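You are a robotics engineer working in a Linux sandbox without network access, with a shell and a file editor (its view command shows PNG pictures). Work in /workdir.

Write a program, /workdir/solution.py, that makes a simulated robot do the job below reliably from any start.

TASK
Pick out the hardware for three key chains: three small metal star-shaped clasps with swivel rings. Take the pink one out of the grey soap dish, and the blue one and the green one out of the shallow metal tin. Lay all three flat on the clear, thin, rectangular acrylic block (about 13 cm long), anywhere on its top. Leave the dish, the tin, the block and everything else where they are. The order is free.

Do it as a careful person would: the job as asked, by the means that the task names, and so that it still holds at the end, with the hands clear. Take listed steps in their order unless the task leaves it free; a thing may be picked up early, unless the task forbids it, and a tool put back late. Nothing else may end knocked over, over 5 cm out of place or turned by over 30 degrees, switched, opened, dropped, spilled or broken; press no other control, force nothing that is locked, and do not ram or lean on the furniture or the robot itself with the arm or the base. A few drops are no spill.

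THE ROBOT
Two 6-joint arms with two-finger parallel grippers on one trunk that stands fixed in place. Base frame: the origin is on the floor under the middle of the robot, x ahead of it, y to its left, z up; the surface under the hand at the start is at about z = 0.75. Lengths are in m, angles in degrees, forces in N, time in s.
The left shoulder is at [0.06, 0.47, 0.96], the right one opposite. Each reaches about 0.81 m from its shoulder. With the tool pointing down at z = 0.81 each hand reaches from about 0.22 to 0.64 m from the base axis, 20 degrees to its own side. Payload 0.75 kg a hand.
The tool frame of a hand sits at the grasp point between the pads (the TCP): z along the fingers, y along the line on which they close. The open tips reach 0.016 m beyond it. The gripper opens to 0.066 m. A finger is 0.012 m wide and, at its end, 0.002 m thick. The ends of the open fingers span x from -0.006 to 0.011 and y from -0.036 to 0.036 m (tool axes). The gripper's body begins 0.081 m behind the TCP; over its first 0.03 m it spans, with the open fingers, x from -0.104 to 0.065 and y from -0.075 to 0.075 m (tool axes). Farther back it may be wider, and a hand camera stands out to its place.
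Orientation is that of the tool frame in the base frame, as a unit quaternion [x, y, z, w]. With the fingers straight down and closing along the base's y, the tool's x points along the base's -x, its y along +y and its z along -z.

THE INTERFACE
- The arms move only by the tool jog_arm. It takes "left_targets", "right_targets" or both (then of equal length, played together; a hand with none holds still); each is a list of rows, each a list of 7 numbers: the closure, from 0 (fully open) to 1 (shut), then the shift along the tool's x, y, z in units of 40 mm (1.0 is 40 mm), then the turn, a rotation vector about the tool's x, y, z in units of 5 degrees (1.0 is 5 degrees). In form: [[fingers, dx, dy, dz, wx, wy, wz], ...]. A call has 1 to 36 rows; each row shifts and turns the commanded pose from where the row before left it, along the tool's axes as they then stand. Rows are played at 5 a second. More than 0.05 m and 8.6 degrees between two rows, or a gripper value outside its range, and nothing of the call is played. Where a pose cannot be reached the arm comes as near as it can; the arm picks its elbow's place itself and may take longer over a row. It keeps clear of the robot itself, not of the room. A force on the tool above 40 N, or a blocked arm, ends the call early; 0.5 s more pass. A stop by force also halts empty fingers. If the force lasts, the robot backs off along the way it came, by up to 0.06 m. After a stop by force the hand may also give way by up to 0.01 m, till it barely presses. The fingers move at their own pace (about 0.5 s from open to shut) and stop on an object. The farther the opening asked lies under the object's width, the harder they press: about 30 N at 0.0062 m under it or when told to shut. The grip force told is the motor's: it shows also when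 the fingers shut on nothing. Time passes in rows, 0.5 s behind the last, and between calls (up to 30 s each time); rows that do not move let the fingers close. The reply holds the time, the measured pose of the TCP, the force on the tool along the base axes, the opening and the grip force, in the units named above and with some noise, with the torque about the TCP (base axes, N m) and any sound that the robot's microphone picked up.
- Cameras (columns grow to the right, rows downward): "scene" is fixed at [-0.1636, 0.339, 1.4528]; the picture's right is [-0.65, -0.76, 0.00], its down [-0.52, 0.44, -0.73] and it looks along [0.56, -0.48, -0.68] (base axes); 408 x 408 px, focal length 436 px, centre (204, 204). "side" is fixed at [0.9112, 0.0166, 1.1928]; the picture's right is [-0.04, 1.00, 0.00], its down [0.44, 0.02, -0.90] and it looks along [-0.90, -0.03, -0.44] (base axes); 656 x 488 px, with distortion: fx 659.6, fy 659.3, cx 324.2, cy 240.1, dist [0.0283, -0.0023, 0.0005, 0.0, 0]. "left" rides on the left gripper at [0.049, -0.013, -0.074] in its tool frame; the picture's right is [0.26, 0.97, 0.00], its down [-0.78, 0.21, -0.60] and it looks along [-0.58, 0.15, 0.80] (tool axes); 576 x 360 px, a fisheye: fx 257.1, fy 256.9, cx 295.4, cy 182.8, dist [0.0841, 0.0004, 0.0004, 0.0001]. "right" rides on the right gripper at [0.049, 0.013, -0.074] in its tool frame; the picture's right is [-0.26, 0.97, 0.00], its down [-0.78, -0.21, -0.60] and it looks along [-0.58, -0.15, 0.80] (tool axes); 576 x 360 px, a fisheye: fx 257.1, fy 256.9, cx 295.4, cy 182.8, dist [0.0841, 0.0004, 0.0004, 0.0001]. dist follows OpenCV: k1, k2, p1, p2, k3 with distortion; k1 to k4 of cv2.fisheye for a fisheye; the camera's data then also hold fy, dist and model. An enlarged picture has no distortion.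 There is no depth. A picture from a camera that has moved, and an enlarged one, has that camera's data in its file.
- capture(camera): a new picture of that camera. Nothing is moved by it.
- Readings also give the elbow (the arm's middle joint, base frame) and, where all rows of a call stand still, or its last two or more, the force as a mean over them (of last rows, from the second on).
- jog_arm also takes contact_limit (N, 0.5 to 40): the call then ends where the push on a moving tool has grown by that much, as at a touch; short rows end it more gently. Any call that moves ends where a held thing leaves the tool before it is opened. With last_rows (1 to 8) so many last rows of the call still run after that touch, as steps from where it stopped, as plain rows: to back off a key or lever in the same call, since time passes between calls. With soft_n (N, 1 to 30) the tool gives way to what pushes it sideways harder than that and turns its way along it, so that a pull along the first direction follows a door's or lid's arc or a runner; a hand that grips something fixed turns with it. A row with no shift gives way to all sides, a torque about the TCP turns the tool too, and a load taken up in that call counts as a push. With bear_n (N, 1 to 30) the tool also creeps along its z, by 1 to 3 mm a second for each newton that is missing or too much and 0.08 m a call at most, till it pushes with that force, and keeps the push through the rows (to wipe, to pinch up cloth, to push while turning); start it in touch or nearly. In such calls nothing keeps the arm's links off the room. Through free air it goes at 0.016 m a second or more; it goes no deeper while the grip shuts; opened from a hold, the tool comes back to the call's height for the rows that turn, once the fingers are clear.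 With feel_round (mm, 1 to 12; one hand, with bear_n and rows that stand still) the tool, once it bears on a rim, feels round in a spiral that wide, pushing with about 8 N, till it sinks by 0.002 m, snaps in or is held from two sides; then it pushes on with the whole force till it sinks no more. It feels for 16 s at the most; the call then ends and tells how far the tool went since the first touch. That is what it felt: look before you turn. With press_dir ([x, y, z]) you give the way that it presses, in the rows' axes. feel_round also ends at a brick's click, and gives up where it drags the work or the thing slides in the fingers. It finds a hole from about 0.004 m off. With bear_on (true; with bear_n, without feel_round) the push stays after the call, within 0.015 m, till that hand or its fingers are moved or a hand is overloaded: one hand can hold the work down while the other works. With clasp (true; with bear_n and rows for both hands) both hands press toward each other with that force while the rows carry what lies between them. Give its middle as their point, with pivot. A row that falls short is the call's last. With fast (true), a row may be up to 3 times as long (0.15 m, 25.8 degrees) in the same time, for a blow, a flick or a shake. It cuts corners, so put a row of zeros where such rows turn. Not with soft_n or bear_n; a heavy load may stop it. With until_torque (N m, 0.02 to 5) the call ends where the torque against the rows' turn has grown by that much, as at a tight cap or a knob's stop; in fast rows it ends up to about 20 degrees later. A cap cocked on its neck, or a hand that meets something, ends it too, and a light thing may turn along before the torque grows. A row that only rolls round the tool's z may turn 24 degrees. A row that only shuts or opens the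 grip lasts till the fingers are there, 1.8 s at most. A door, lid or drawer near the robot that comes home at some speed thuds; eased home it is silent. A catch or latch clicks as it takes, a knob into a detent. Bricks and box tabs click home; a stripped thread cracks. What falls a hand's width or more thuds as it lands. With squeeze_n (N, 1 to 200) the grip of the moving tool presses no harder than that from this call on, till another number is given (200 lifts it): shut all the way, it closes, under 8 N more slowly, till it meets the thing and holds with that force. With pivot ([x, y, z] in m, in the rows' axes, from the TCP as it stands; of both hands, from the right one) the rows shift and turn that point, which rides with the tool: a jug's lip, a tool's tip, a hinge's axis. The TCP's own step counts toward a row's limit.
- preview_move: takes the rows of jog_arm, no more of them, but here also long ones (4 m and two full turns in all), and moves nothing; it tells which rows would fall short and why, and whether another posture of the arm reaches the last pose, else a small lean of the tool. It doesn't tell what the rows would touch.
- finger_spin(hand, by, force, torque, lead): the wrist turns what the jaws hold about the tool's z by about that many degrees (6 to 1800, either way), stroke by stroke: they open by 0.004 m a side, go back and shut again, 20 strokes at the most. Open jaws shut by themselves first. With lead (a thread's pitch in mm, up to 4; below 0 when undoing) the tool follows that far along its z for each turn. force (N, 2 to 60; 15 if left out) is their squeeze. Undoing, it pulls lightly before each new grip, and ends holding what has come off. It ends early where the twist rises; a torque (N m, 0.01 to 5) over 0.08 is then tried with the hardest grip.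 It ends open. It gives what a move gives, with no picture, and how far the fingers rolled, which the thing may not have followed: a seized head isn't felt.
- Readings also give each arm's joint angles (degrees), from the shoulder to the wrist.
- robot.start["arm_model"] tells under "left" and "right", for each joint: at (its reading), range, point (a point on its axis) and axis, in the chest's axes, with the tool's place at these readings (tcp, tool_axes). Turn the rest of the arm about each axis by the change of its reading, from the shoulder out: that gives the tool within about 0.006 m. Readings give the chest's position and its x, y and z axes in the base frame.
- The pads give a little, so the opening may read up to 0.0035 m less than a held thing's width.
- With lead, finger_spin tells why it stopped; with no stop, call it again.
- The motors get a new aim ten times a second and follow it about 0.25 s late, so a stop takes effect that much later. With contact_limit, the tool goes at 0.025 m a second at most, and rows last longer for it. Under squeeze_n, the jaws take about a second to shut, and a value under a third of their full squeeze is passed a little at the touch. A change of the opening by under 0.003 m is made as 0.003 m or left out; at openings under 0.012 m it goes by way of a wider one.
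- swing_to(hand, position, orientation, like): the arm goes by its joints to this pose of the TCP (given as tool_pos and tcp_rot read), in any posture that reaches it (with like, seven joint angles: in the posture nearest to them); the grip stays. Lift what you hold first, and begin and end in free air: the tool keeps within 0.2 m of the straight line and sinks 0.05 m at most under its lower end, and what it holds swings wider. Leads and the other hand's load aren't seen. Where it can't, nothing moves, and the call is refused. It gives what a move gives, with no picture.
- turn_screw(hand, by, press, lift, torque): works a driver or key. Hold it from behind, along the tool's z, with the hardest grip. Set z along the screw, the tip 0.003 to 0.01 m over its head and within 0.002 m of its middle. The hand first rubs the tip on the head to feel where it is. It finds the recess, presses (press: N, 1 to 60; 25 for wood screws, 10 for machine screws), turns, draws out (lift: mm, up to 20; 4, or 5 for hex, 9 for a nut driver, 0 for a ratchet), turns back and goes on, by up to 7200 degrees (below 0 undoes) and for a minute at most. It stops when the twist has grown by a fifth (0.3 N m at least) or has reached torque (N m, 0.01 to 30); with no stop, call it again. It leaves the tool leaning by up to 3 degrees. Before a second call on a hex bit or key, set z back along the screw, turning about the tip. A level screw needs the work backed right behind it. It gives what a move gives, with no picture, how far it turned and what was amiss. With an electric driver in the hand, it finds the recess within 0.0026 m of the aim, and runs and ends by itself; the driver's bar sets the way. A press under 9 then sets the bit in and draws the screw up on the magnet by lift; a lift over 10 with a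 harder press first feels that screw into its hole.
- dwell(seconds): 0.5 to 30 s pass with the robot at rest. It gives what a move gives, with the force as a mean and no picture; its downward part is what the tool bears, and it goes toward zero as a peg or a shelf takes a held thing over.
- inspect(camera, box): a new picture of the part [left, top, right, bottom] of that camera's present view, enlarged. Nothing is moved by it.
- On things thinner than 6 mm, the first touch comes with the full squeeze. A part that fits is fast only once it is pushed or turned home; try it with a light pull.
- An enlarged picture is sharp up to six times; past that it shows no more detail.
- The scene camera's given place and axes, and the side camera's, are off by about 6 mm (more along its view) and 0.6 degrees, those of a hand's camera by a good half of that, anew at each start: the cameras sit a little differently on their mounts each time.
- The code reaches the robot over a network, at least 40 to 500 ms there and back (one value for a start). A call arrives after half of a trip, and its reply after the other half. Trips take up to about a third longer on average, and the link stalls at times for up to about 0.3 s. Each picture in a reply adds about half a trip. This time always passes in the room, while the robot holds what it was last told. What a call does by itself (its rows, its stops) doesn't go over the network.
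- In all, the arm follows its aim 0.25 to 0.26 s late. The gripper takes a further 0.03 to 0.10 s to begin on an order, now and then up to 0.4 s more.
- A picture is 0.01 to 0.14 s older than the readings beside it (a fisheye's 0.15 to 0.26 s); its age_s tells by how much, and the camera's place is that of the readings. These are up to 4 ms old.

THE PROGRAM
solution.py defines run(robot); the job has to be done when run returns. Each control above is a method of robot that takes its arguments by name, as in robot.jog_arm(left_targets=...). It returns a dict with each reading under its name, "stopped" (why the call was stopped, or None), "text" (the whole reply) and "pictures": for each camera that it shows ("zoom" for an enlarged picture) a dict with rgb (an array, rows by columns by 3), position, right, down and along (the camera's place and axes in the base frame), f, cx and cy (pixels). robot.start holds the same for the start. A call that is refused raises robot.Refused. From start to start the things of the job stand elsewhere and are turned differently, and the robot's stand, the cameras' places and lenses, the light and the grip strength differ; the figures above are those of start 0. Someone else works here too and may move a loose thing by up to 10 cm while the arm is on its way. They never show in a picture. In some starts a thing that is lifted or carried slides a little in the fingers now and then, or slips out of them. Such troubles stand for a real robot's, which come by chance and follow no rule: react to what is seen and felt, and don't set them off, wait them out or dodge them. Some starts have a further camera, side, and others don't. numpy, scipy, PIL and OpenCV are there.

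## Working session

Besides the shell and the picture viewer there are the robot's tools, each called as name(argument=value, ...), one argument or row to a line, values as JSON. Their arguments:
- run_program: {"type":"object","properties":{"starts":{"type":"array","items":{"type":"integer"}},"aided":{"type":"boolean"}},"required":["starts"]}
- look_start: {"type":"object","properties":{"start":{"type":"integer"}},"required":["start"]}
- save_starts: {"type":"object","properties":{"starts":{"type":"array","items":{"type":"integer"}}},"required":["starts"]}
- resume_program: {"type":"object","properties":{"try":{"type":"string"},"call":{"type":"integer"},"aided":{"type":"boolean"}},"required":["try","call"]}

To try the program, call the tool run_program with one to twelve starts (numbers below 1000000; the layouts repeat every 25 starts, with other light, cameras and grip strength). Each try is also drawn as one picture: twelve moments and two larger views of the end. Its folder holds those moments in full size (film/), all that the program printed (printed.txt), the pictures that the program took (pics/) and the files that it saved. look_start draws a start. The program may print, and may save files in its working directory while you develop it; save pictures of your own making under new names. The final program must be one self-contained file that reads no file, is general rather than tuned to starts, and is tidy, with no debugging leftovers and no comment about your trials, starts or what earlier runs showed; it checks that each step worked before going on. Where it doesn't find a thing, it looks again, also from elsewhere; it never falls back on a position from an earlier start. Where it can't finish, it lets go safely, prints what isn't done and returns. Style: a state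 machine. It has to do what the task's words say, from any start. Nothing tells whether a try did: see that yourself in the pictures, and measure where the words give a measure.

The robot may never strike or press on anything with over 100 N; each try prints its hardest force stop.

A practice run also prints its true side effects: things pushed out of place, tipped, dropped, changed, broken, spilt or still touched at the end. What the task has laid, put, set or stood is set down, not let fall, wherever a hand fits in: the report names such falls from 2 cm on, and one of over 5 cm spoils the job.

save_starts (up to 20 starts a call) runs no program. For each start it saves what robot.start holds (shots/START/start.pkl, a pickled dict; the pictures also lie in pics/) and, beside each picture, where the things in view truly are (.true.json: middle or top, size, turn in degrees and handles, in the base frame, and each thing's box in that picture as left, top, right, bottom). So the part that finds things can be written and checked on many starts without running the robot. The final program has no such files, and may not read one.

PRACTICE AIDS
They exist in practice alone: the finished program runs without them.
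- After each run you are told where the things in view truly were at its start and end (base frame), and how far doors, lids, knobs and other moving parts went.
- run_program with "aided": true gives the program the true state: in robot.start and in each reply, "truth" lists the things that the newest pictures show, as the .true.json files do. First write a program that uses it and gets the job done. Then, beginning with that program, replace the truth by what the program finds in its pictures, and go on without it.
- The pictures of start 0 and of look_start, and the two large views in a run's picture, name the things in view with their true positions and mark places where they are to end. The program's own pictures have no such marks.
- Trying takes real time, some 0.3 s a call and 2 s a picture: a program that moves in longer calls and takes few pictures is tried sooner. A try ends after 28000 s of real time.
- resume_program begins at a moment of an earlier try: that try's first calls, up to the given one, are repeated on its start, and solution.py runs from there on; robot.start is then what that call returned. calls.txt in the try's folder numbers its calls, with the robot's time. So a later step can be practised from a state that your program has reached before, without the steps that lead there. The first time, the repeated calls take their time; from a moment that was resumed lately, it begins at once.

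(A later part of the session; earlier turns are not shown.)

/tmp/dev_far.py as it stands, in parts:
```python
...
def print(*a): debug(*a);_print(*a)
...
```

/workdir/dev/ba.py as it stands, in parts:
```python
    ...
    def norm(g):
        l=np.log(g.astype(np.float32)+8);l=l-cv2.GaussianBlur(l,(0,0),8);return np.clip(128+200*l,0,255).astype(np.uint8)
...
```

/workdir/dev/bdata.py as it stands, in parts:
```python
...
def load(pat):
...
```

run_program(
  starts=[9,4],
  aided=true,
)

```text
start 9: the program ran to its end; ended at 119 s after 96 calls; force stops 0; side effects: none; picture: runs/030_start9/film.png
truly, at the start (base frame, m): star key clasp middle [0.338, -0.219, 0.761], turned -95.0 degrees; acrylic block top [0.286, -0.017, 0.759], turned 86.0 degrees; star key clasp middle [0.371, 0.146, 0.756], turned -90.0 degrees; star key clasp middle [0.37, 0.196, 0.756], turned -90.0 degrees; blue swivel ring middle [0.377, 0.158, 0.756], turned to -0.0 degrees (shut 0.0, open 360.0); green swivel ring middle [0.383, 0.173, 0.756], turned to 0.0 degrees (shut 0.0, open 360.0); blue clasp gate middle [0.365, 0.151, 0.756], turned to -0.0 degrees (shut 0.0, open 28.0); green clasp gate middle [0.363, 0.187, 0.756], turned to -0.0 degrees (shut 0.0, open 28.0); small baking tin middle [0.37, 0.17, 0.757], turned -90.0 degrees; bottle cap middle [0.562, 0.096, 0.841], turned -43.0 degrees; thick paintbrush middle [0.481, -0.033, 0.845], turned 124.0 degrees; paper cup middle [0.552, 0.168, 0.806], turned -90.0 degrees; thin paintbrush middle [0.485, -0.007, 0.826], turned 154.0 degrees; medium paintbrush middle [0.487, -0.018, 0.832], turned 127.0 degrees; paper rinse cup middle [0.469, -0.009, 0.806], turned -90.0 degrees; crumpled tissue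 middle [0.493, 0.061, 0.757]
truly, at the end (base frame, m): star key clasp middle [0.338, -0.219, 0.761], turned -95.0 degrees; acrylic block top [0.286, -0.017, 0.759], turned 86.0 degrees; star key clasp middle [0.38, 0.14, 0.756], turned -90.0 degrees; star key clasp middle [0.356, 0.337, 0.752], turned 156.0 degrees; unpainted bear middle [0.321, 0.41, 0.754], turned -75.0 degrees; green swivel ring middle [0.33, 0.335, 0.752], turned to 2.9 degrees (shut 0.0, open 360.0); green clasp gate middle [0.351, 0.347, 0.752], turned to -0.0 degrees (shut 0.0, open 28.0); unpainted bear middle [0.301, 0.48, 0.754], turned -110.0 degrees; unpainted heart middle [0.384, 0.45, 0.754], turned -80.0 degrees; pink swivel ring middle [0.348, -0.242, 0.761], turned to 2.8 degrees (shut 0.0, open 360.0); pink clasp gate middle [0.33, -0.226, 0.762], turned to -0.0 degrees (shut 0.0, open 28.0); soap dish middle [0.34, -0.22, 0.762], turned 0.0 degrees; unpainted heart middle [0.399, 0.515, 0.754], turned -125.0 degrees; acrylic clay roller middle [0.36, 0.593, 0.762], turned -87.0 degrees; silicone clay shaper middle [0.51, 0.455, 0.753], turned 7.0 degrees; small baking tin middle [0.379, 0.165, 0.757], turned -90.0 degrees
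truly, parts that move: blue swivel ring turns from 0 (shut) to 360 (open) degrees: -0 at the start, -0 to -0 on the way, 0 at the end; green swivel ring turns from 0 (shut) to 360 (open) degrees: 0 at the start, 0 to 3.1 on the way, 2.9 at the end; blue clasp gate turns from 0 (shut) to 28 (open) degrees: -0 at the start, -0 to -0 on the way, -0 at the end; green clasp gate turns from 0 (shut) to 28 (open) degrees: -0 at the start, -0 to 0.4 on the way, -0 at the end; yellow swivel ring turns from -100 (shut) to 100 (open) degrees: -0 at the start, -0 to -0 on the way, -0 at the end; pink clasp gate turns from 0 (shut) to 28 (open) degrees: -0 at the start, -0 to -0 on the way, -0 at the end; pink swivel ring turns from 0 (shut) to 360 (open) degrees: 2.8 at the start, 2.8 to 2.8 on the way, 2.8 at the end; pliers handle turns from 0 (shut) to 34 (open) degrees: -0 at the start, -0 to -0 on the way, -0 at the end
carry, green clasp: the left arm was stopped: stopped in row 1 (left hand): the held thing left the tool; the commanded pose is now the measured one
Not on the block: blue, green, pink

start 4: the program ran to its end; ended at 97 s after 95 calls; force stops 0; side effects: clasp green tipped; clasp green is still touched; clasp green gate is still touched; picture: runs/030_start4/film.png
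truly, at the start (base frame, m): star key clasp middle [0.338, -0.219, 0.761], turned -95.0 degrees; acrylic block top [0.296, -0.032, 0.759], turned 54.0 degrees; star key clasp middle [0.371, 0.146, 0.756], turned -90.0 degrees; star key clasp middle [0.37, 0.196, 0.756], turned -90.0 degrees; thick paintbrush middle [0.481, -0.033, 0.845], turned 124.0 degrees; medium paintbrush middle [0.487, -0.018, 0.832], turned 127.0 degrees; thin paintbrush middle [0.485, -0.007, 0.826], turned 154.0 degrees; clay cat charm middle [0.41, -0.14, 0.757], turned -90.0 degrees; pink clasp gate middle [0.33, -0.226, 0.762], turned to -0.0 degrees (shut 0.0, open 28.0); yellow swivel ring middle [0.405, -0.117, 0.752], turned to -0.0 degrees (shut -100.0, open 100.0); green clasp gate middle [0.363, 0.187, 0.756], turned to -0.0 degrees (shut 0.0, open 28.0); bear key charm middle [0.396, -0.067, 0.754], turned -90.0 degrees; soap dish middle [0.34, -0.22, 0.762], turned 0.0 degrees; paper rinse cup middle [0.469, -0.009, 0.806], turned -90.0 degrees; green swivel ring middle [0.383, 0.173, 0.756], turned to 0.0 degrees (shut 0.0, open 360.0); acrylic block middle [0.296, -0.032, 0.754], turned 54.0 degrees
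truly, at the end (base frame, m): star key clasp middle [0.338, -0.219, 0.761], turned -95.0 degrees; acrylic block top [0.296, -0.032, 0.759], turned 54.0 degrees; star key clasp middle [0.365, 0.144, 0.756], turned -90.0 degrees; star key clasp middle [0.34, 0.321, 0.771], turned 154.0 degrees; green clasp gate middle [0.338, 0.33, 0.765], turned to -0.0 degrees (shut 0.0, open 28.0); green swivel ring middle [0.319, 0.318, 0.756], turned to -12.4 degrees (shut 0.0, open 360.0); unpainted bear middle [0.321, 0.41, 0.754], turned -75.0 degrees; unpainted heart middle [0.384, 0.45, 0.754], turned -80.0 degrees; unpainted bear middle [0.301, 0.48, 0.754], turned -110.0 degrees; small baking tin middle [0.363, 0.168, 0.757], turned -90.0 degrees; blue swivel ring middle [0.371, 0.157, 0.756], turned to 0.0 degrees (shut 0.0, open 360.0); blue clasp gate middle [0.359, 0.149, 0.756], turned to -0.0 degrees (shut 0.0, open 28.0); unpainted heart middle [0.399, 0.515, 0.754], turned -125.0 degrees; silicone clay shaper middle [0.51, 0.455, 0.753], turned 7.0 degrees; varnish brush middle [0.54, 0.41, 0.754], turned -10.0 degrees; acrylic clay roller middle [0.36, 0.593, 0.762], turned -87.0 degrees
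truly, parts that move: pink clasp gate turns from 0 (shut) to 28 (open) degrees: -0 at the start, -0 to -0 on the way, -0 at the end; yellow swivel ring turns from -100 (shut) to 100 (open) degrees: -0 at the start, -0 to -0 on the way, -0 at the end; green clasp gate turns from 0 (shut) to 28 (open) degrees: -0 at the start, -0 to -0 on the way, -0 at the end; green swivel ring turns from 0 (shut) to 360 (open) degrees: 0 at the start, -12.4 to 0 on the way, -12.4 at the end; pink swivel ring turns from 0 (shut) to 360 (open) degrees: 2.8 at the start, 2.8 to 2.8 on the way, 2.8 at the end; blue swivel ring turns from 0 (shut) to 360 (open) degrees: -0 at the start, -0 to -0 on the way, 0 at the end; blue clasp gate turns from 0 (shut) to 28 (open) degrees: -0 at the start, -0 to -0 on the way, -0 at the end; pliers handle turns from 0 (shut) to 34 (open) degrees: -0 at the start, -0 to -0 on the way, -0 at the end
carry, green clasp: the left arm was stopped: it cannot get there
finish, green clasp: the left arm was stopped: it cannot get there
Not on the block: blue, green, pink
```

```bash
cd /workdir; cat runs/030_start*/debug.txt | cut -c1-170
```

```text
[7] fingers left [1.  2.5 6. ] 0.83 0
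[9] fingers right [-0.2 -1.7 -3.5] 0.81 0
[9] == ('green', (0.36, 0.33), 55)
[52] grip green skew [ 3.1 -1.5 -0.2] yaw 102 miss [ 0.1 -0.9 -1. ] True
[56]   held 0.0184 0.91 [-9.2 -2.7 -0.6] [ 1. -1.] -16
[64] there [358.9 328.9 785.7] w 0.018 lag -3.7 lean 1 [11.5, -5.9, -6.7] [([0.367, 0.324, 0.786], 154.0, 3)]
[68] leaned [375.8 323.8 815.3] w 0.018 lag 6.9 lean 56 [6.1, -1.7, 8.1] [([0.375, 0.307, 0.821], 154.0, 54)]
[68] [24.8, 14.0, 0.0, 158.1, -0.2, -47.8, 0.4]
[70] settled [360.7 330.1 800.8] w 0.018 lag 7.6 lean 56 [4.9, -4.1, 6.9] [([0.359, 0.313, 0.806], 153.0, 54)]
[85] down False [360.4 330.3 765.8] w 0.0184 lag 5.4 lean 55 [-3.4, 1.7, 12.4] [([0.359, 0.312, 0.77], 154.0, 48)]
[87] back [360.5 329.3 765.2] w 0.018 lag 4.7 lean 56 [4.0, -3.9, 7.3] [([0.36, 0.311, 0.77], 153.0, 45)]
[88] back [358.1 330.4 765.4] w 0.018 lag 4.8 lean 56 [5.8, -3.7, 2.7] [([0.358, 0.312, 0.77], 153.0, 45)]
[89] back [354.2 332.3 766.3] w 0.018 lag 5.7 lean 56 [7.5, -5.7, 6.1] [([0.354, 0.314, 0.771], 153.0, 45)]
[90] back [351.4 333.7 765.6] w 0.018 lag 5.0 lean 56 [8.4, -4.7, 4.6] [([0.351, 0.315, 0.77], 153.0, 45)]
[91] back [348.  335.7 765.3] w 0.018 lag 4.7 lean 56 [7.9, -6.3, 4.9] [([0.347, 0.317, 0.77], 153.0, 45)]
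[92] back [343.6 338.  765.9] w 0.018 lag 5.3 lean 56 [7.5, -6.2, 5.5] [([0.343, 0.319, 0.77], 154.0, 45)]
[93] back [340.8 339.5 766.2] w 0.018 lag 5.6 lean 56 [8.9, -4.3, 5.7] [([0.34, 0.321, 0.771], 154.0, 45)]
[94] carry, green clasp: the left arm was stopped: it cannot get there
[95] finish, green clasp: the left arm was stopped: it cannot get there
[95] Not on the block: blue, green, pink
[4] fingers left [-1.2 -0.6 -3.1] 0.87 0
[6] fingers right [-3.6  2.6  0.5] 0.89 0
[6] == ('green', (0.36, 0.33), 55)
[41] grip green skew [ 0.1  0.2 -2.9] yaw 102 miss [ 2.5 -1.6 -0.4] True
[56] grip green skew [ 0.1  0.2 -2.9] yaw 102 miss [ 1.8 -1.2 -0.2] True
[60]   held 0.0266 0.96 [ 2.1 -0.7 -0.7] [ 1. -1.] -4
[68] there [360.4 330.8 781.6] w 0.0252 lag -5.4 lean 1 [11.8, -6.0, -6.7] [([0.358, 0.333, 0.783], 136.0, 2)]
[72] leaned [374.1 320.9 814.5] w 0.0248 lag 6.1 lean 56 [5.6, -0.3, 8.9] [([0.373, 0.324, 0.812], 117.0, 59)]
[72] [25.3, 14.5, 0.0, 158.2, 0.0, -48.7, 0.5]
[74] settled [361.8 329.3 798.5] w 0.0248 lag 4.6 lean 55 [4.4, -3.4, 9.1] [([0.36, 0.332, 0.797], 117.0, 58)]
[86] carry, green clasp: the left arm was stopped: stopped in row 1 (left hand): the held thing left the tool; the commanded pose is now the measured one
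[96] Not on the block: blue, green, pink
```

```bash
cd /workdir; cat > dev/cz.py <<'E'
import pickle,glob,numpy as np,sys
R={'left':[],'right':[]}
for d in sorted(sum((glob.glob(a) for a in sys.argv[1:]),[])):
    L=pickle.load(open(d+'/log.pkl','rb'));box={}
    cur=[]
    for i,(n,kw,r) in enumerate(L):
        for t in r.get('truth') or []:
            if t['name'] in('small baking tin','soap dish') and 'centre' in t: box[t['name']]=t
        if n!='jog_arm': continue
        h='left' if 'left_targets' in kw else 'right';p=np.array(r[h+'_tool_pos'])
        T=[t for t in r.get('truth') or [] if t['name']=='star key clasp' and np.linalg.norm(np.subtract(t['centre'],p)[:2])<.03 and t['centre'][2]>.768]
        if T and kw[h+'_targets'][-1][0]==1:
            b=box['small baking tin' if h=='left' else 'soap dish'];c=np.array(T[0]['centre']);a=np.radians(b['yaw']);q=(c-b['centre'])[:2]@np.array([[np.cos(a),-np.sin(a)],[np.sin(a),np.cos(a)]])
            cur.append((round((np.abs(q)-np.array(b['size'][:2])/2).max()*1000),round(c[2]*1000)-750,T[0]['tilt']));side=h
        elif cur and kw[h+'_targets'][-1][0]<1: R[side].append((d[5:],cur));cur=[]
print({k:(v['centre'],v['size']) for k,v in box.items()})
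for h in R:
    near=[z for _,c in R[h] for e,z,t in c if abs(e)<32]
    print(h,len(R[h]),'near rim',np.percentile(near,[0,2,10,50,90,100]))
    for n,c in R[h][:9]: print('  ',n,' '.join(f'{e}:{z}' for e,z,t in c))
E
python3 dev/cz.py 'runs/011*' 'runs/012*' 'runs/019*' 'runs/025*'
```

```text
{'soap dish': ([0.341, -0.217, 0.762], [0.125, 0.09, 0.024]), 'small baking tin': ([0.368, 0.167, 0.757], [0.17, 0.13, 0.014])}
left 41 near rim [31.   31.06 32.   33.   35.   45.  ]
   011_start0 -57:32 -57:33 -48:42 -33:40 -15:33 9:33 38:34 70:33 104:33 142:33 143:29 144:29 147:27
   011_start0 -57:33 -57:33 -55:43 -63:39 -59:33 -39:33 -12:33 20:33 56:33 94:33 95:30 95:29 99:29 99:29 100:24 101:19
   011_start10 -63:31 -62:32 -56:40 -38:45 -23:34 0:34 28:33 56:32 91:33 127:36 165:33 166:33 166:30 164:27 162:26 162:30 163:29 163:28 164:25 165:24 166:26 165:26 165:22
   011_start10 -57:33 -58:34 -62:38 -57:44 -47:34 -42:33 -20:35 12:33 44:34 82:34 122:35 123:35 120:27 118:19
   011_start3 -61:30 -62:33 -62:34 -53:39 -36:44 -21:35 6:32 33:36 67:34 101:34 102:34 103:31 103:26 101:22
   011_start3 -58:34 -58:34 -61:41 -55:39 -46:35 -35:32 -8:33 24:34 62:31 64:32 64:29 66:27 62:23
   011_start4 -58:31 -58:32 -51:40 -33:44 -16:33 7:32 35:33 70:32 102:30 103:26 105:26 108:26 111:26 111:25 108:20 104:21 105:24 106:25 111:26 113:27 112:27 110:27 111:24
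   011_start4 -59:31 -59:32 -57:38 -59:42 -58:32 -31:31 1:33 36:31 76:32 77:28 77:28 79:23 79:19
   011_start5 -63:31 -63:32 -56:38 -40:43 -22:34 0:33 27:34 57:34 90:33 128:33 165:33 166:33 167:30 166:25 165:21
right 21 near rim [37.  37.  38.  40.  47.3 51. ]
   011_start0 -44:38 -44:39 -34:45 -16:47 7:39 38:39 72:39 74:32 74:31 74:31 74:29 78:30 78:30 78:28 80:23
   011_start10 -44:37 -44:38 -34:43 -18:46 5:39 30:38 62:38 62:30 62:30 65:24 65:19
   011_start3 -45:36 -44:36 -35:45 -17:45 2:38 28:39 56:39 91:39 127:39 127:35 127:35 122:28 117:25 117:30 119:32 119:33 123:34 124:34 122:33 121:29 121:24 121:19
   011_start4 -41:19 -42:38 -42:39 -30:47 -14:44 7:40 36:41
   011_start4 40:32 41:32 51:39 74:41 100:35 100:31 100:31 101:25 103:20
   011_start5 -42:39 -42:40 -30:50 -10:40 18:41 54:40 57:37 54:33 54:32 51:25 52:19
   011_start7 -43:37 -43:38 -32:46 -11:47 15:40 48:41 84:40 84:33 84:33 87:32 82:25 82:20
   012_start27 -43:19 -44:39 -43:40 -34:47 -20:45 -3:39 21:40 49:39 81:40 113:40 147:39 184:40 185:34 185:33 187:30 186:25 187:21
   012_start5 -39:21 -40:38 -40:39 -27:49 -6:43 20:40 56:39 57:35 57:35 56:30 57:27 57:26 55:21
```

```bash
cd /workdir; ls; ls src dev runs; wc -l src/*; cat dev/build.sh; cat src/a_head.py
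```

```text
dev
pics
runs
shots
solution.py
src
start0
dev:
a.png
aid1.py
b.png
ba.py
bd2.py
bdata.py
blk
build.sh
calls010.pkl
cam.py
carry.py
cz.py
exp2.py
exp3.py
exp4.py
exp5.py
explib.py
expo.py
far.py
fing.py
fing2.py
flip1.py
flip2.py
gain.py
grips.py
harness.py
lag.py
m_left.png
m_right.png
m_scene.png
mont.py
mv.py
mv2.py
obs.pkl
over.py
over2.py
pairs.py
plot.py
ps.py
rect.pkl
replay.py
replay2.py
replay3.py
rib.py
rim.py
scr.py
sets.pkl
shapefit.py
show.py
slip.py
slips.py
slipstat.py
spy.py
star.py
summ.py
t1.py
t2.py
t3.py
t4.py
t5.py
t6.py
t7.py
t8.py
t9.py
tb.py
tb2.py
tb3.py
tb4.py
tg.py
tg2.py
tilt
tl.py
tp.py
trace.py
tv.py
tv2.py
tv3.py
v010.py

runs:
002_start0
003_start0
004_start0
004_start3
005_start10
005_start3
005_start5
006_start0
006_start3
007_start0
008_start0
008_start10
009_start2
009_start28
009_start36
009_start5
009_start8
010_start1
010_start2
010_start36
010_start7
010_start8
011_start0
011_start10
011_start3
011_start4
011_start5
011_start7
012_start27
012_start5
012_start6
012_start9
013_start1
013_start30
013_start8
014_start0
014_start1
015_start2
015_start26
015_start33
015_start35
019_start100
019_start154
019_start157
019_start159
019_start160
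019_start55
019_start58
019_start82
020_start104
020_start127
020_start133
020_start76
021_start108
021_start158
021_start83
022_start108
022_start83
023_start105
023_start130
023_start82
024_start200
024_start201
024_start202
024_start203
024_start204
024_start205
024_start206
024_start207
025_start200
025_start203
026_start0
027_start4
027_start6
028_start1
028_start9
029_start4
029_start9
030_start4
030_start9

src:
a_head.py
b_clasp.py
c_block.py
d_arm.py
e_job.py
  230 src/a_head.py
  175 src/b_clasp.py
   80 src/c_block.py
  213 src/d_arm.py
  447 src/e_job.py
 1145 total
#!/bin/bash
cd /workdir
if [ "$1" = final ]; then
  cat src/a_head.py src/b_clasp.py src/c_block.py src/d_arm.py src/e_job.py | grep -v 'debug(' > solution.py
else
  cat src/a_head.py src/b_clasp.py src/c_block.py src/d_arm.py src/e_job.py dev/spy.py dev/harness.py $2 > solution.py
fi
python3 -m py_compile solution.py && rm -rf __pycache__ && wc solution.py
"""Lay the pink, blue and green star clasps flat on the clear acrylic block.

The arms are soft and their readings are off by some millimetres and degrees, so each
fine move is steered by the hand's own camera, which is calibrated on the fingertips.
Lengths are in metres and angles in radians unless a name or a comment says otherwise.
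"""
from dataclasses import dataclass

import cv2
import numpy as np
from scipy.ndimage import map_coordinates
from scipy.optimize import least_squares
from scipy.spatial.transform import Rotation

MM = 0.001
DEG = np.pi / 180
UP = np.array([0.0, 0.0, 1.0])

TABLE_Z = 0.75
BLOCK_HALF = np.array([62.0, 24.5]) * MM
BLOCK_HEIGHT = 9 * MM
WIRE_RADIUS = 1.3 * MM

FULL_OPENING = 0.066
FINGER_END = np.array([3.2, 0.0, 16.0]) * MM     # midway between the fingers' ends, tool frame
FINGER_HALF_WIDTH = 4.8 * MM
FINGERS_DOWN = Rotation.from_quat([0, 1, 0, 0])

ORDER = ("blue", "green", "pink")
MAX_TRIES = 12                  # for each clasp
GOOD_LIKENESS = 0.62
CLIPPED = 252                   # pixel level
TRAVEL_Z = TABLE_Z + 0.22       # the fingers' ends pass over everything at this height
GRIP_GAP = 5.5 * MM             # beside the star before closing, on each side
RELEASE_GAP = 3.5 * MM
LEAST_HOLD = 10 * MM            # narrower than this, the fingers hold nothing or a mere wire
SQUEEZE = 12                    # N
CARRY_HEIGHT = 28 * MM          # just over the rims, so that a clasp that slips does not fall far

# Spots on the table to look at, each with a turn of the hand; those near the robot come first.
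LOOKOUTS = [(np.array([x, y]), yaw * DEG)
            for x, yaw in ((0.32, 0), (0.45, 0), (0.3, 180)) for y in (0.18, -0.18, 0.0, 0.36, -0.36)]


# ---------------------------------------------------------------- geometry

def wrap(angle):
    return (angle + np.pi) % (2 * np.pi) - np.pi


def heading(angle):
    return np.array([np.cos(angle), np.sin(angle), 0.0])


def bearing(vector):
    return np.arctan2(vector[1], vector[0])


def turned(yaw):
    return Rotation.from_rotvec(yaw * UP)


def tool_yaw(rotation):
    """The turn of a downward tool about the vertical."""
    x, y, z, w = (rotation * FINGERS_DOWN.inv()).as_quat()
    return wrap(2 * np.arctan2(z, w))


def tool_lean(rotation):
    """The rotation vector that tips a tool from straight down to where it points."""
    return (rotation * (turned(tool_yaw(rotation)) * FINGERS_DOWN).inv()).as_rotvec()


def tool_rotation(yaw, lean):
    return Rotation.from_rotvec(lean) * turned(yaw) * FINGERS_DOWN


def flat(points):
    """Points of the xy plane as points in space."""
    return np.insert(np.asarray(points, float), 2, 0.0, axis=-1)


def sample(image, pixels):
    return map_coordinates(image, [pixels[..., 1], pixels[..., 0]], order=1, mode="nearest")


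def blur(image, sigma):
    return cv2.GaussianBlur(image.astype(np.float32), (0, 0), sigma)


def washed_out(picture):
    """The share of a picture in which a colour is clipped."""
    return (picture["rgb"].max(2) >= CLIPPED).mean()


def unclipped(rgb):
    """A picture with its clipped colours made up from the others, as for the bright background."""
    light = rgb.astype(np.float32) + 1e-3
    whole = light[light.max(2) < CLIPPED]
    bright = whole[whole.max(1) >= np.percentile(whole.max(1), 75)]
    white = np.median(bright / bright.mean(1, keepdims=True), axis=0)
    return np.where(light < CLIPPED, light, (light / white).max(2, keepdims=True) * white)


@dataclass
class Pose:
    """A frame in space; for a clasp or the block, z is the normal of its flat side."""
    rot: Rotation
    pos: np.ndarray

    def __mul__(self, other):
        return Pose(self.rot * other.rot, self.apply(other.pos))

    def apply(self, points):
        return np.asarray(points) @ self.rot.as_matrix().T + self.pos

    def inv(self):
        return Pose(self.rot.inv(), -self.rot.inv().apply(self.pos))

    @property
    def yaw(self):
        return bearing(self.rot.apply([1, 0, 0]))

    @property
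    def face_down(self):
        return self.rot.apply(UP)[2] < 0

    @property
    def leans(self):
        return abs(self.rot.apply(UP)[2]) < np.cos(15 * DEG)

    def moved_to(self, pos):
        """The same flat thing at another place, rid of any slight tilt, which is an error of the fit."""
        return Pose(self.rot, pos) if self.leans else lying(pos, self.yaw, self.face_down)


def lying(pos, yaw, face_down=False):
    return Pose(turned(yaw) * Rotation.from_rotvec([np.pi * face_down, 0, 0]), np.array(pos, float))


def camera_pose(picture):
    axes = np.array([picture["right"], picture["down"], picture["along"]], float)
    return Pose(Rotation.from_matrix(axes.T), np.array(picture["position"], float))


class View:
    """A picture and the pose of its camera."""

    def __init__(self, picture, camera):
        self.picture, self.camera, self.rgb = picture, camera, unclipped(picture["rgb"])
        self.size = np.array(self.rgb.shape[1::-1])
        self.clear = np.ones(self.rgb.shape[:2], np.float32)     # 0 where a finger is in the way

    def project(self, points):
        local = (np.asarray(points) - self.camera.pos) @ self.camera.rot.as_matrix()
        side, depth = local[..., :2], local[..., 2:]
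        if self.picture.get("model") == "fisheye":
            radius = np.linalg.norm(side, axis=-1, keepdims=True) + 1e-12
            angle = np.arctan2(radius, depth)
            side = side / radius * angle * np.polyval([*self.picture["dist"][::-1], 1], angle ** 2)
        else:
            side = side / np.maximum(depth, 1e-6)
        focal = [self.picture["f"], self.picture.get("fy", self.picture["f"])]
        return side * focal + [self.picture["cx"], self.picture["cy"]]

    def shows(self, pixels):
        return np.all((pixels >= 0) & (pixels <= self.size - 1), axis=-1)

    def hide(self, corners):
        cv2.fillConvexPoly(self.clear, cv2.convexHull(np.round(self.project(corners)).astype(np.int32)), 0)

    def pixels_per_metre(self, point):
        return self.picture["f"] / np.linalg.norm(point - self.camera.pos)

    def plan_pixels(self, plane, half, step):
        """Pixels of a square grid about a plane's origin; columns follow its x, rows its y."""
        ticks = np.arange(-round(half / step), round(half / step) + 1) * step
        return self.project(plane.apply(flat(np.stack(np.meshgrid(ticks, ticks), -1)))).astype(np.float32)


def onto_plane(view, pose, height):
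    """A flat thing's pose, moved along its line of sight to a known height."""
    ray = pose.pos - view.camera.pos
    return pose.moved_to(view.camera.pos + ray * (height - view.camera.pos[2]) / ray[2])


# ---------------------------------------------------------------- fingertips

def finger_outline(opening, side, length):
    """The corners of a finger's outline as the hand camera sees it, up to a length from its end."""
    middle = FINGER_END + [0, side * (opening / 2 - 0.2 * MM), 0]
    near, far = middle + [FINGER_HALF_WIDTH, 0, 0], middle - [FINGER_HALF_WIDTH, 0, 0]
    outer = near + [0, side * 2.5 * MM, 0]
    return np.array([far + length * np.array([-0.358, side * 0.1, -1]), far, near,
                     outer, outer + length * np.array([0.2, side * 0.425, -1])])


def finger_edges(opening):
    """Points on the fingers' outline, with its direction there and their side."""
    points, directions, sides = [], [], []
    for side in (-1, 1):
        corners = finger_outline(opening, side, 12 * MM)
        for a, b in corners[[[0, 1], [1, 2], [3, 4]]]:
            for share in np.linspace(0.12, 0.88, 8):
                points.append(a + (b - a) * share)
                directions.append(b - a)
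                sides.append(side)
    return np.array(points), np.array(directions), np.array(sides)


def fit_fingers(view, opening):
    """How far the fingers seem shifted in a view given in the tool frame, and how well they stand out."""
    light = np.log(blur(view.rgb.mean(2), 0.7) + 20)
    points, directions, sides = finger_edges(opening)
    along = view.project(points + 1e-3 * directions) - view.project(points)
    outward = along[:, ::-1] * [1, -1] * (sides / np.linalg.norm(along, axis=1))[:, None]
    shifts = np.mgrid[-9:9.1:0.5, -9:9.1:0.5, -9:9.1:1.5].reshape(3, -1).T * MM

    def contrast(pixels):
        return sample(light, pixels + 3 * outward) - sample(light, pixels - 3 * outward)

    shift = shifts[np.clip(contrast(view.project(points + shifts[:, None])), -0.8, 0.8).mean(1).argmax()]
    for reach in (6, 4, 3):
        pixels, steps = view.project(points + shift), np.arange(-reach, reach, 0.25)
        profiles = sample(light, pixels[:, None] + outward[:, None] * steps[:, None])
        edges = pixels + outward * steps[np.gradient(profiles, axis=1).argmax(1), None]
        shift = least_squares(lambda s: ((view.project(points + s) - edges) * outward).sum(1),
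                              shift, loss="cauchy", x_scale=MM).x
    return shift, np.percentile(contrast(view.project(points + shift)), 15)
```

```bash
cd /workdir; cat src/e_job.py
```

```text
# ---------------------------------------------------------------- planning

def body_overhang(yaw):
    """How far the gripper's body stands out from the fingers on the side away from the robot."""
    return max(0.104 * np.cos(yaw), 0.075 * abs(np.sin(yaw)) + 0.02 * abs(np.cos(yaw)), -0.065 * np.cos(yaw))


def grip_yaws(arm, grip):
    """The hand's turns that close along a grip's axis, the one with the least overhang first."""
    yaws = [wrap(grip.yaw + quarter) for quarter in (np.pi / 2, -np.pi / 2)]
    return sorted((yaw for yaw in yaws if arm.wrist_allows(yaw, grip.pos)), key=np.cos)


def edge_margin(points):
    """How far points, given in the block's frame, keep inside its top."""
    return (BLOCK_HALF - np.abs(points[..., :2])).min((-1, -2))


def straddles(block, clasp, grip):
    """Whether some of a grip's finger ends would come down on the block and some beside it."""
    spread = grip.width / 2 + GRIP_GAP + 2 * MM
    corners = grip.on(clasp).apply(flat([(x, y) for x in (-spread, spread) for y in (-7 * MM, 7 * MM)]))
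    return len(set(edge_margin(block.inv().apply(corners)[:, None]) > 0)) > 1


def clearance(points, laid):
    """How far points, given in the block's frame, keep off the laid clasps; below zero within one."""
    middle, step = 250, 0.5 * MM
    taken = np.zeros((2 * middle + 1,) * 2, np.uint8)
    for colour, pose in laid.items():
        cv2.fillConvexPoly(taken, np.round(pose.apply(SHAPES[colour].hull)[:, :2] / step + middle).astype(np.int32), 1)
    distance = cv2.distanceTransform(1 - taken, cv2.DIST_L2, 5) - cv2.distanceTransform(taken, cv2.DIST_L2, 5)
    return sample(distance, points[..., :2] / step + middle).min(-1) * step


def plan_place(arm, shape, held, block, laid):
    """Where on the block to lay a held clasp: the fingers' place in the block's frame, and their turn.

    The small clasp goes across the middle, which leaves a side for each large one. The fingers stay
    off the end toward the robot, which may jut over the table's edge and would tip, and the gripper's
    body is kept from the far side, where tall things stand.
    """
    half_gap = arm.width / 2 + RELEASE_GAP + 3 * MM
    fingers = flat([(x, y) for x in (-FINGER_HALF_WIDTH, 0, FINGER_HALF_WIDTH) for y in (-half_gap, half_gap)])
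    spots = flat(np.mgrid[-56:56.1:1.5, -15:15.1:1.5].reshape(2, -1).T * MM)
    places = block.apply(spots)
    ahead = places[:, 0] - block.pos[0]
    wrist = arm.wrist_angle(tool_yaw(arm.tool.rot), arm.tool.pos)
    best_score, best = -np.inf, None
    for turn in np.arange(0, 360, 6) * DEG:
        hand, yaw = turned(turn) * FINGERS_DOWN, block.yaw + turn
        wires = spots[:, None] + hand.apply(held.apply(shape.wire[::8]))
        tips = spots[:, None] + hand.apply(fingers)
        margins = [edge_margin(wires) + 3 * MM, clearance(wires, laid), clearance(tips, laid) + 2 * MM, ahead + 37 * MM]
        off_middle = np.abs(wires[..., 0] - 3 * MM * np.cos(block.yaw))
        if shape is SMALL:
            margins.append(19 * MM - off_middle.max(1))
        elif "blue" not in laid:
            margins.append(off_middle.min(1) - 12 * MM)
        margin = np.min(margins, axis=0)
        scores = (margin - 0.85 * np.maximum(margin - 8 * MM, 0)
                  - 0.25 * np.maximum(ahead + body_overhang(yaw) - 0.09, 0)
                  - 0.02 * np.linalg.norm(places - arm.shoulder, axis=1))
        index = scores.argmax()
        score = scores[index] - 0.0003 * abs(arm.wrist_angle(yaw, places[index]) - wrist)
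        if score > best_score and arm.wrist_allows(yaw, places[index]):
            best_score, best = score, (spots[index], turn)
    return best


def lies_well(colour, pose, laid):
    """Whether a clasp, given in the block's frame, is flat, well inside its top and on none of the others."""
    wire = pose.apply(SHAPES[colour].wire)
    crossed = any(SHAPES[name].covers(other.inv().apply(wire)).sum() > 6 for name, other in laid.items())
    return edge_margin(pose.pos[None]) > 7 * MM and edge_margin(wire) > -4 * MM and not crossed and not pose.leans


# ---------------------------------------------------------------- the job

class Job:
    """The state machine: each state does one step, checks it and returns the next state."""

    def __init__(self, robot):
        self.robot = robot
        self.left, self.right = Arm(robot, "left"), Arm(robot, "right")
        self.arm = self.left        # the arm at work; the other one is parked
        self.colour = ORDER[0]      # the clasp being worked on
        self.tries = dict.fromkeys(ORDER, 0)
        self.clasps = {}            # colour: where it was last seen
        self.laid = {}              # colour: its pose in the block's frame, for those seen to lie well
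        self.block = None           # pose of the middle of the block's top
        self.block_missed = False   # it did not show under the clasp that was last carried there
        self.attempts = []          # each grip that was begun, and where the clasp then lay
        self.grasp = None           # the grip chosen
        self.repeats = 0            # how often it was tried at this place before
        self.held = None            # pose of the held clasp relative to the fingers' ends
        self.origin = None          # pose of the fingers' ends where they took it
        self.place = None           # and where they are to lay it

    def run(self):
        last_resorts = {self.back_off: self.put_back, self.put_back: self.finish, self.finish: self.report}
        state = self.set_up
        while state:
            try:
                state = state()
            except (Trouble, self.robot.Refused) as trouble:
                print(f"{state.__name__}, {self.colour} clasp: {trouble}")
                state = last_resorts.get(state, self.back_off)

    @property
    def shape(self):
        return SHAPES[self.colour]

    # ---- moves

    def rise(self):
        ends = self.arm.ends
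        if ends.pos[2] < TRAVEL_Z - 0.03:
            self.arm.move(self.arm.target(np.r_[ends.pos[:2], TRAVEL_Z], tool_yaw(ends.rot)))

    def park(self, arm):
        arm.opening = FULL_OPENING
        arm.move(arm.target(np.array([0.3, 0.38 * arm.outward, TRAVEL_Z]), 0), hold=2)

    def use_arm_for(self, pos):
        arm = min((self.left, self.right), key=lambda arm: np.linalg.norm(pos - arm.shoulder))
        if arm is not self.arm:
            self.rise()
            self.park(self.arm)
            self.arm = arm

    def convey(self, spot, yaw):
        """Bring the held clasp over a spot, keeping it low; the first steps are short, as the arm bobs then."""
        arm, begin = self.arm, self.arm.ends.pos
        goal = np.r_[spot[:2], max(self.origin.pos[2], TABLE_Z + 3 * MM) + CARRY_HEIGHT]
        if begin[2] < goal[2] - 4 * MM:
            arm.settle(Pose(arm.ends.rot, np.r_[begin[:2], goal[2]]), 8 * MM)
        wrists = arm.wrist_angle(tool_yaw(arm.tool.rot), begin), arm.wrist_angle(yaw, goal)
        for share in np.linspace(0, 1, int(np.linalg.norm(goal - begin) / 0.028) + 2)[1:] ** 1.6:
            pos = np.r_[(begin + share * (goal - begin))[:2], goal[2]]
            arm.nudge(arm.target(pos, bearing(pos - arm.shoulder) + np.interp(share, [0, 1], wrists)))
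            self.check_hold()

    def let_go(self):
        """Open the fingers a little and draw them up; what they held is noted as lying there."""
        arm = self.arm
        self.clasps[self.colour], self.held = arm.ends * self.held, None
        arm.grip(arm.width + 2 * RELEASE_GAP)
        ends = arm.ends
        if ends.pos[2] < TABLE_Z + 0.022:
            arm.lift_off()
            arm.nudge(Pose(ends.rot, ends.pos + 0.03 * UP))

    def holds(self):
        return self.held is not None and self.arm.width > LEAST_HOLD

    def check_hold(self):
        if not self.holds():
            raise Trouble("the clasp is not in the fingers")

    # ---- looks

    def survey(self, spot, reach, yaw):
        """Look down on a spot from a height that clears everything on the table."""
        self.rise()
        self.arm.opening = FULL_OPENING
        pos = np.r_[(spot - 0.02 * heading(yaw))[:2], TRAVEL_Z]
        outward = pos - self.arm.shoulder
        pos -= np.clip(np.linalg.norm(outward) - 0.52, 0, 0.06) * heading(bearing(outward))
        self.arm.move(self.arm.target(pos, yaw), hold=2)
        return self.arm.look(spot, reach)

    def see_clasp(self, reach):
        """Renew the clasp's pose from a close look."""
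        last = self.clasps[self.colour]
        pose, likeness = find_clasp(self.arm.look(last.pos, reach + Shape.HALF), self.colour, last.pos, reach, last)
        if likeness < GOOD_LIKENESS:
            raise Trouble("the clasp is not where it was")
        self.clasps[self.colour] = pose.moved_to(pose.pos)
        return self.clasps[self.colour]

    def see_held(self, view):
        """Renew the clasp's pose in the fingers, where it may have turned or slid."""
        expected = self.arm.ends * self.held
        pose, likeness = find_clasp(view, self.colour, expected.pos, 0.012, expected)
        debug('  held', self.arm.width, round(likeness, 2), mm((self.arm.ends.inv() * pose * self.grasp.pose).pos), np.round((self.arm.ends.inv() * pose).rot.apply(UP)[:2] / DEG), round(wrap(2*(self.arm.ends.inv() * pose * self.grasp.pose).yaw+np.pi)/2/DEG))
        if likeness > GOOD_LIKENESS:
            self.held = self.arm.ends.inv() * pose

    def see_block_closely(self, view):
        """Renew the block's pose from its edges beside the fingers and the clasps on it. Tells whether it shows."""
        block, sides = match_block(view, self.block, 0.02, np.arange(-8, 9) * DEG, pull=0.3)
        shifts = []
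        for colour, pose in self.laid.items():
            seen, likeness = find_clasp(view, colour, (block * pose).pos, 0.015, block * pose)
            if likeness > 0.8:
                shifts.append((seen.pos - (block * pose).pos) * [1, 1, 0])
        debug('  hover', np.round(sides), mm(block.pos - self.block.pos)[:2], round(wrap(block.yaw - self.block.yaw) / DEG), [mm(s[:2]).tolist() for s in shifts])
        if sides.sum() < 90:
            return False
        self.block = Pose(block.rot, block.pos + np.mean(shifts or [np.zeros(3)], axis=0))
        return True

    def see_block(self, spot, yaw):
        """Look for the block about a spot, and then from right over it. Tells whether it was found."""
        for _ in range(3):
            if self.arm.lean_needed(spot) > 42 * DEG:
                return False
            view = self.survey(spot, 0.17, yaw)
            block, sides = match_block(view, lying(spot, 0), 0.12, np.arange(-90, 90, 3) * DEG)
            debug('  wide', mm(block.pos), round(block.yaw / DEG), np.round(sides))
            offset, spot = np.linalg.norm(block.pos - spot), block.pos
            if offset < 0.04 or not shows_flanks(sides):
                break
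        if not shows_whole_block(sides):
            return False
        view = self.arm.look(spot, 0.085)
        block, sides = match_block(view, block, 0.01, np.arange(-4, 5) * DEG)
        if not shows_whole_block(sides):
            return False
        self.block = block
        self.see_laid(view)
        return True

    def see_laid(self, view):
        """Find which clasps lie well on the block; the one handled last would be on top of the others."""
        self.laid, height = {}, self.block.pos[2] + WIRE_RADIUS
        for colour in sorted(ORDER, key=lambda colour: colour == self.colour):
            pose, likeness = find_clasp(view, colour, np.r_[self.block.pos[:2], height], 0.075)
            if likeness > GOOD_LIKENESS:
                self.clasps[colour] = onto_plane(view, pose, height)
                pose = self.block.inv() * self.clasps[colour]
                debug('  laid', colour, round(likeness, 2), mm(pose.pos[:2]), 'edge', mm(edge_margin(pose.apply(SHAPES[colour].wire))), 'clear', mm(min(clearance(pose.apply(SHAPES[colour].wire), self.laid), .1)))
                if lies_well(colour, pose, self.laid):
                    self.laid[colour] = pose

    def survey_block(self):
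        """Find the block, and the clasps on it: first where it was last seen, then along the table."""
        lookouts = sorted(LOOKOUTS, key=lambda lookout: abs(lookout[0][1]))
        for spot, yaw in ([(self.block.pos, 0.0)] if self.block else []) + lookouts:
            if self.see_block(np.r_[spot[:2], TABLE_Z + BLOCK_HEIGHT], yaw):
                return
        raise Trouble("the block was not found")

    def pick_grip(self, view):
        """Choose the grip with the most room for the fingers, shunning those that were tried at this place."""
        clasp, grips = self.clasps[self.colour], self.shape.grips
        tried = [grip for grip, pos in self.attempts if np.linalg.norm((pos - clasp.pos)[:2]) < 0.015]
        costs = [crowding(view, self.shape, clasp, grip) + grip.risk + grip.slope(clasp) / 0.015
                 + 0.8 * bool(self.block and straddles(self.block, clasp, grip))
                 + 0.5 * tried.count(grip) for grip in grips]
        self.grasp = grips[np.argmin(costs)]
        self.repeats = tried.count(self.grasp)
        debug('pick', self.colour, mm(clasp.pos[:2]), round(clasp.yaw / DEG), 'down' * int(clasp.face_down), np.round(costs, 2), '->', grips.index(self.grasp))

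    def sight(self):
        """Come down over the clasp through several views, which give its place and the arm's skew."""
        arm, clasp = self.arm, self.clasps[self.colour]
        yaws = grip_yaws(arm, self.grasp.on(clasp))
        yaw = yaws[self.repeats % len(yaws)]
        self.rise()
        arm.opening = self.grasp.width + 2 * GRIP_GAP
        arm.move(arm.target(np.r_[clasp.pos[:2], TRAVEL_Z], yaw))
        sightings = []
        for sideways, height in ((0, 0.11), (0.035, 0.075), (-0.035, 0.075), (0, 0.055), (0, 0.03)):
            arm.move(arm.target(clasp.pos + sideways * heading(yaw + np.pi / 2) + height * UP, yaw), hold=2)
            try:
                clasp = self.see_clasp(0.025 if sightings else 0.055)
                sightings.append((arm.reading, arm.camera.inv().apply(clasp.pos)))
            except Trouble:
                if not sideways:        # from the side, a wall may hide it
                    raise
        from_tool = arm.tool.inv() * clasp
        place = arm.calibrate_skew(sightings)
        if place is not None:
            self.clasps[self.colour] = (arm.tool * from_tool).moved_to(place)
        elif not arm.skew_known:
            raise Trouble("the clasp did not keep still")

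    def grip_target(self, height):
        """The hand's pose above the clasp, by the half turn nearer to the present one."""
        grip, yaw = self.grasp.on(self.clasps[self.colour]), tool_yaw(self.arm.tool.rot)
        return self.arm.target(grip.pos + height * UP, yaw + wrap(2 * (grip.yaw + np.pi / 2 - yaw)) / 2)

    # ---- states

    def set_up(self):
        """Part the arms and calibrate each camera on its fingers, against a bright background."""
        for arm in (self.left, self.right):
            self.park(arm)
        for arm in (self.left, self.right):
            for yaw in np.array([0, 20, -20, 40, -40, 60]) * DEG * arm.outward:
                arm.move(arm.target(arm.ends.pos, yaw), hold=2)
                arm.calibrate_fingers()
                if arm.finger_contrast > 0.6:
                    break
            debug('fingers', arm.side, mm(arm.finger_shift), round(float(arm.finger_contrast), 2), round(yaw / DEG))
        return self.choose

    def choose(self):
        waiting = [colour for colour in ORDER if colour not in self.laid and self.tries[colour] < MAX_TRIES]
        if not waiting:
            return self.finish
        self.colour = min(waiting, key=lambda colour: self.tries[colour] // 3)     # a hard one waits for the others
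        self.tries[self.colour] += 1
        return self.search

    def search(self):
        """Find the clasp: first where it was last seen, then along the table."""
        last = self.clasps.get(self.colour)
        for spot, yaw in ([(last.pos, 0.0)] if last else []) + LOOKOUTS:
            spot = np.r_[spot[:2], TABLE_Z + 8 * MM]
            self.use_arm_for(spot)
            view = self.survey(spot, 0.15, yaw)
            pose, likeness = find_clasp(view, self.colour, spot, 0.125)
            if likeness < .85 and likeness > .5: debug('  search', self.colour, spot, round(likeness, 2), mm(pose.pos))
            if likeness > GOOD_LIKENESS:
                pose = onto_plane(view, pose, spot[2])
                still_leans = last and last.leans and np.linalg.norm(last.pos - pose.pos) < 0.012
                self.clasps[self.colour] = last if still_leans else pose      # a lean shows best from near by
                self.pick_grip(view)
                self.use_arm_for(pose.pos)
                if not self.arm.skew_known:
                    self.sight()
                return self.find_block
        self.tries[self.colour] += 2
        raise Trouble("the clasp was not found")

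    def find_block(self):
        self.survey_block()
        return self.choose if self.colour in self.laid else self.seat

    def seat(self):
        """Set the fingers down on both sides of the star.

        Where they find no floor, as between the dish's ribs, they are brought to rest
        level with the clasp, so that they cannot close on what it lies on.
        """
        arm, beyond = self.arm, 1.5 * MM
        self.attempts.append((self.grasp, self.clasps[self.colour].pos))
        self.sight()
        for tolerance in np.array([1.5, 2, 2.5, 3, 3]) * MM:
            arm.settle(self.grip_target(0.013), 1.5 * MM)
            self.see_clasp(0.012)
            grounded = arm.touch_down(self.grip_target(-WIRE_RADIUS), beyond)
            across, along, depth = arm.ends.inv().apply(self.grasp.on(self.see_clasp(0.012)).pos)
            debug('grip', self.colour, 'skew', dg(arm.skew), 'yaw', round(tool_yaw(arm.tool.rot) / DEG), 'miss', mm([across, along, depth]), grounded)
            if depth > 2 * MM:
                raise Trouble("something keeps the fingers from coming down")
            if not grounded and depth < -1.8 * MM:
                beyond = -MM
            elif abs(across) < tolerance and abs(along) < GRIP_GAP:
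                return self.grip
            arm.lift_off()
        raise Trouble("the fingers did not come down beside the star")

    def grip(self):
        arm = self.arm
        self.held, self.origin = arm.ends.inv() * self.clasps[self.colour], arm.ends
        arm.grip(0)
        if not 0.62 * self.grasp.width < arm.width < self.grasp.width + 2 * MM:
            debug('  width', arm.width)
            self.let_go()
            raise Trouble("the fingers did not close on the clasp alone")
        return self.lift

    def lift(self):
        arm = self.arm
        arm.lift_off()
        self.check_hold()
        self.see_held(arm.look(arm.ends.pos, 0.045))
        return self.carry

    def carry(self):
        """Carry the clasp to a free place over the block, and correct that place by a look from there.

        If the block does not show there, the clasp is put back while the block is looked for anew.
        """
        arm = self.arm
        spot, turn = plan_place(arm, self.shape, self.held, self.block, self.laid)
        self.place = arm.target(self.block.apply(spot), self.block.yaw + turn)
        self.convey(self.place.pos, self.block.yaw + turn)
        for _ in range(3):
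            arm.settle(Pose(self.place.rot, self.place.pos + 0.02 * UP), 3 * MM)
            self.check_hold()
            view = arm.look((self.block.pos + arm.ends.pos) / 2, 0.075)
            self.block_missed = not self.see_block_closely(view) and not self.block_missed
            if self.block_missed:
                return self.put_back
            before = self.held
            self.see_held(view)
            spot = spot + (turned(turn) * FINGERS_DOWN).apply(before.pos - self.held.pos) * [1, 1, 0]
            shift = np.linalg.norm(self.block.apply(spot) - self.place.pos)
            self.place = arm.target(self.block.apply(spot), self.block.yaw + turn)
            debug('  place', mm((Pose(turned(turn) * FINGERS_DOWN, spot) * self.held).pos[:2]), 'yaw', round(wrap(self.block.yaw + turn) / DEG), 'lean', round(arm.lean_needed(self.place.pos) / DEG), 'shift', mm(shift))
            if shift < 5 * MM:
                break
        return self.lay

    def lay(self):
        """Set the clasp down, let go and leave it."""
        if not self.arm.touch_down(self.place, 0.012):
            raise Trouble("there was nothing to lay the clasp on")
        self.check_hold()
        self.let_go()
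        return self.check

    def check(self):
        self.survey_block()
        return self.choose

    def back_off(self):
        """After trouble, get clear of the table and go on with what is left to do."""
        if self.held and not self.holds():
            self.let_go()
        elif self.arm.ends.pos[2] < TABLE_Z + 0.03:
            self.arm.lift_off()
        if not self.held:
            return self.choose
        self.tries[self.colour] += 1
        return self.carry if self.tries[self.colour] < MAX_TRIES else self.put_back

    def put_back(self):
        """Set a clasp that cannot be laid on the block down where it was taken."""
        if self.held:
            self.convey(self.origin.pos, tool_yaw(self.origin.rot))
            self.arm.touch_down(self.origin, 0.012)
            self.let_go()
        return self.choose

    def finish(self):
        if self.held:
            self.arm.touch_down(Pose(self.arm.ends.rot, np.r_[self.arm.ends.pos[:2], TABLE_Z]), 0.012)
            self.let_go()
        self.rise()
        self.park(self.arm)
        return self.report

    def report(self):
        missing = [colour for colour in ORDER if colour not in self.laid]
        print("Not on the block: " + ", ".join(missing) if missing else "All three clasps lie on the block.")


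def run(robot):
    Job(robot).run()
```

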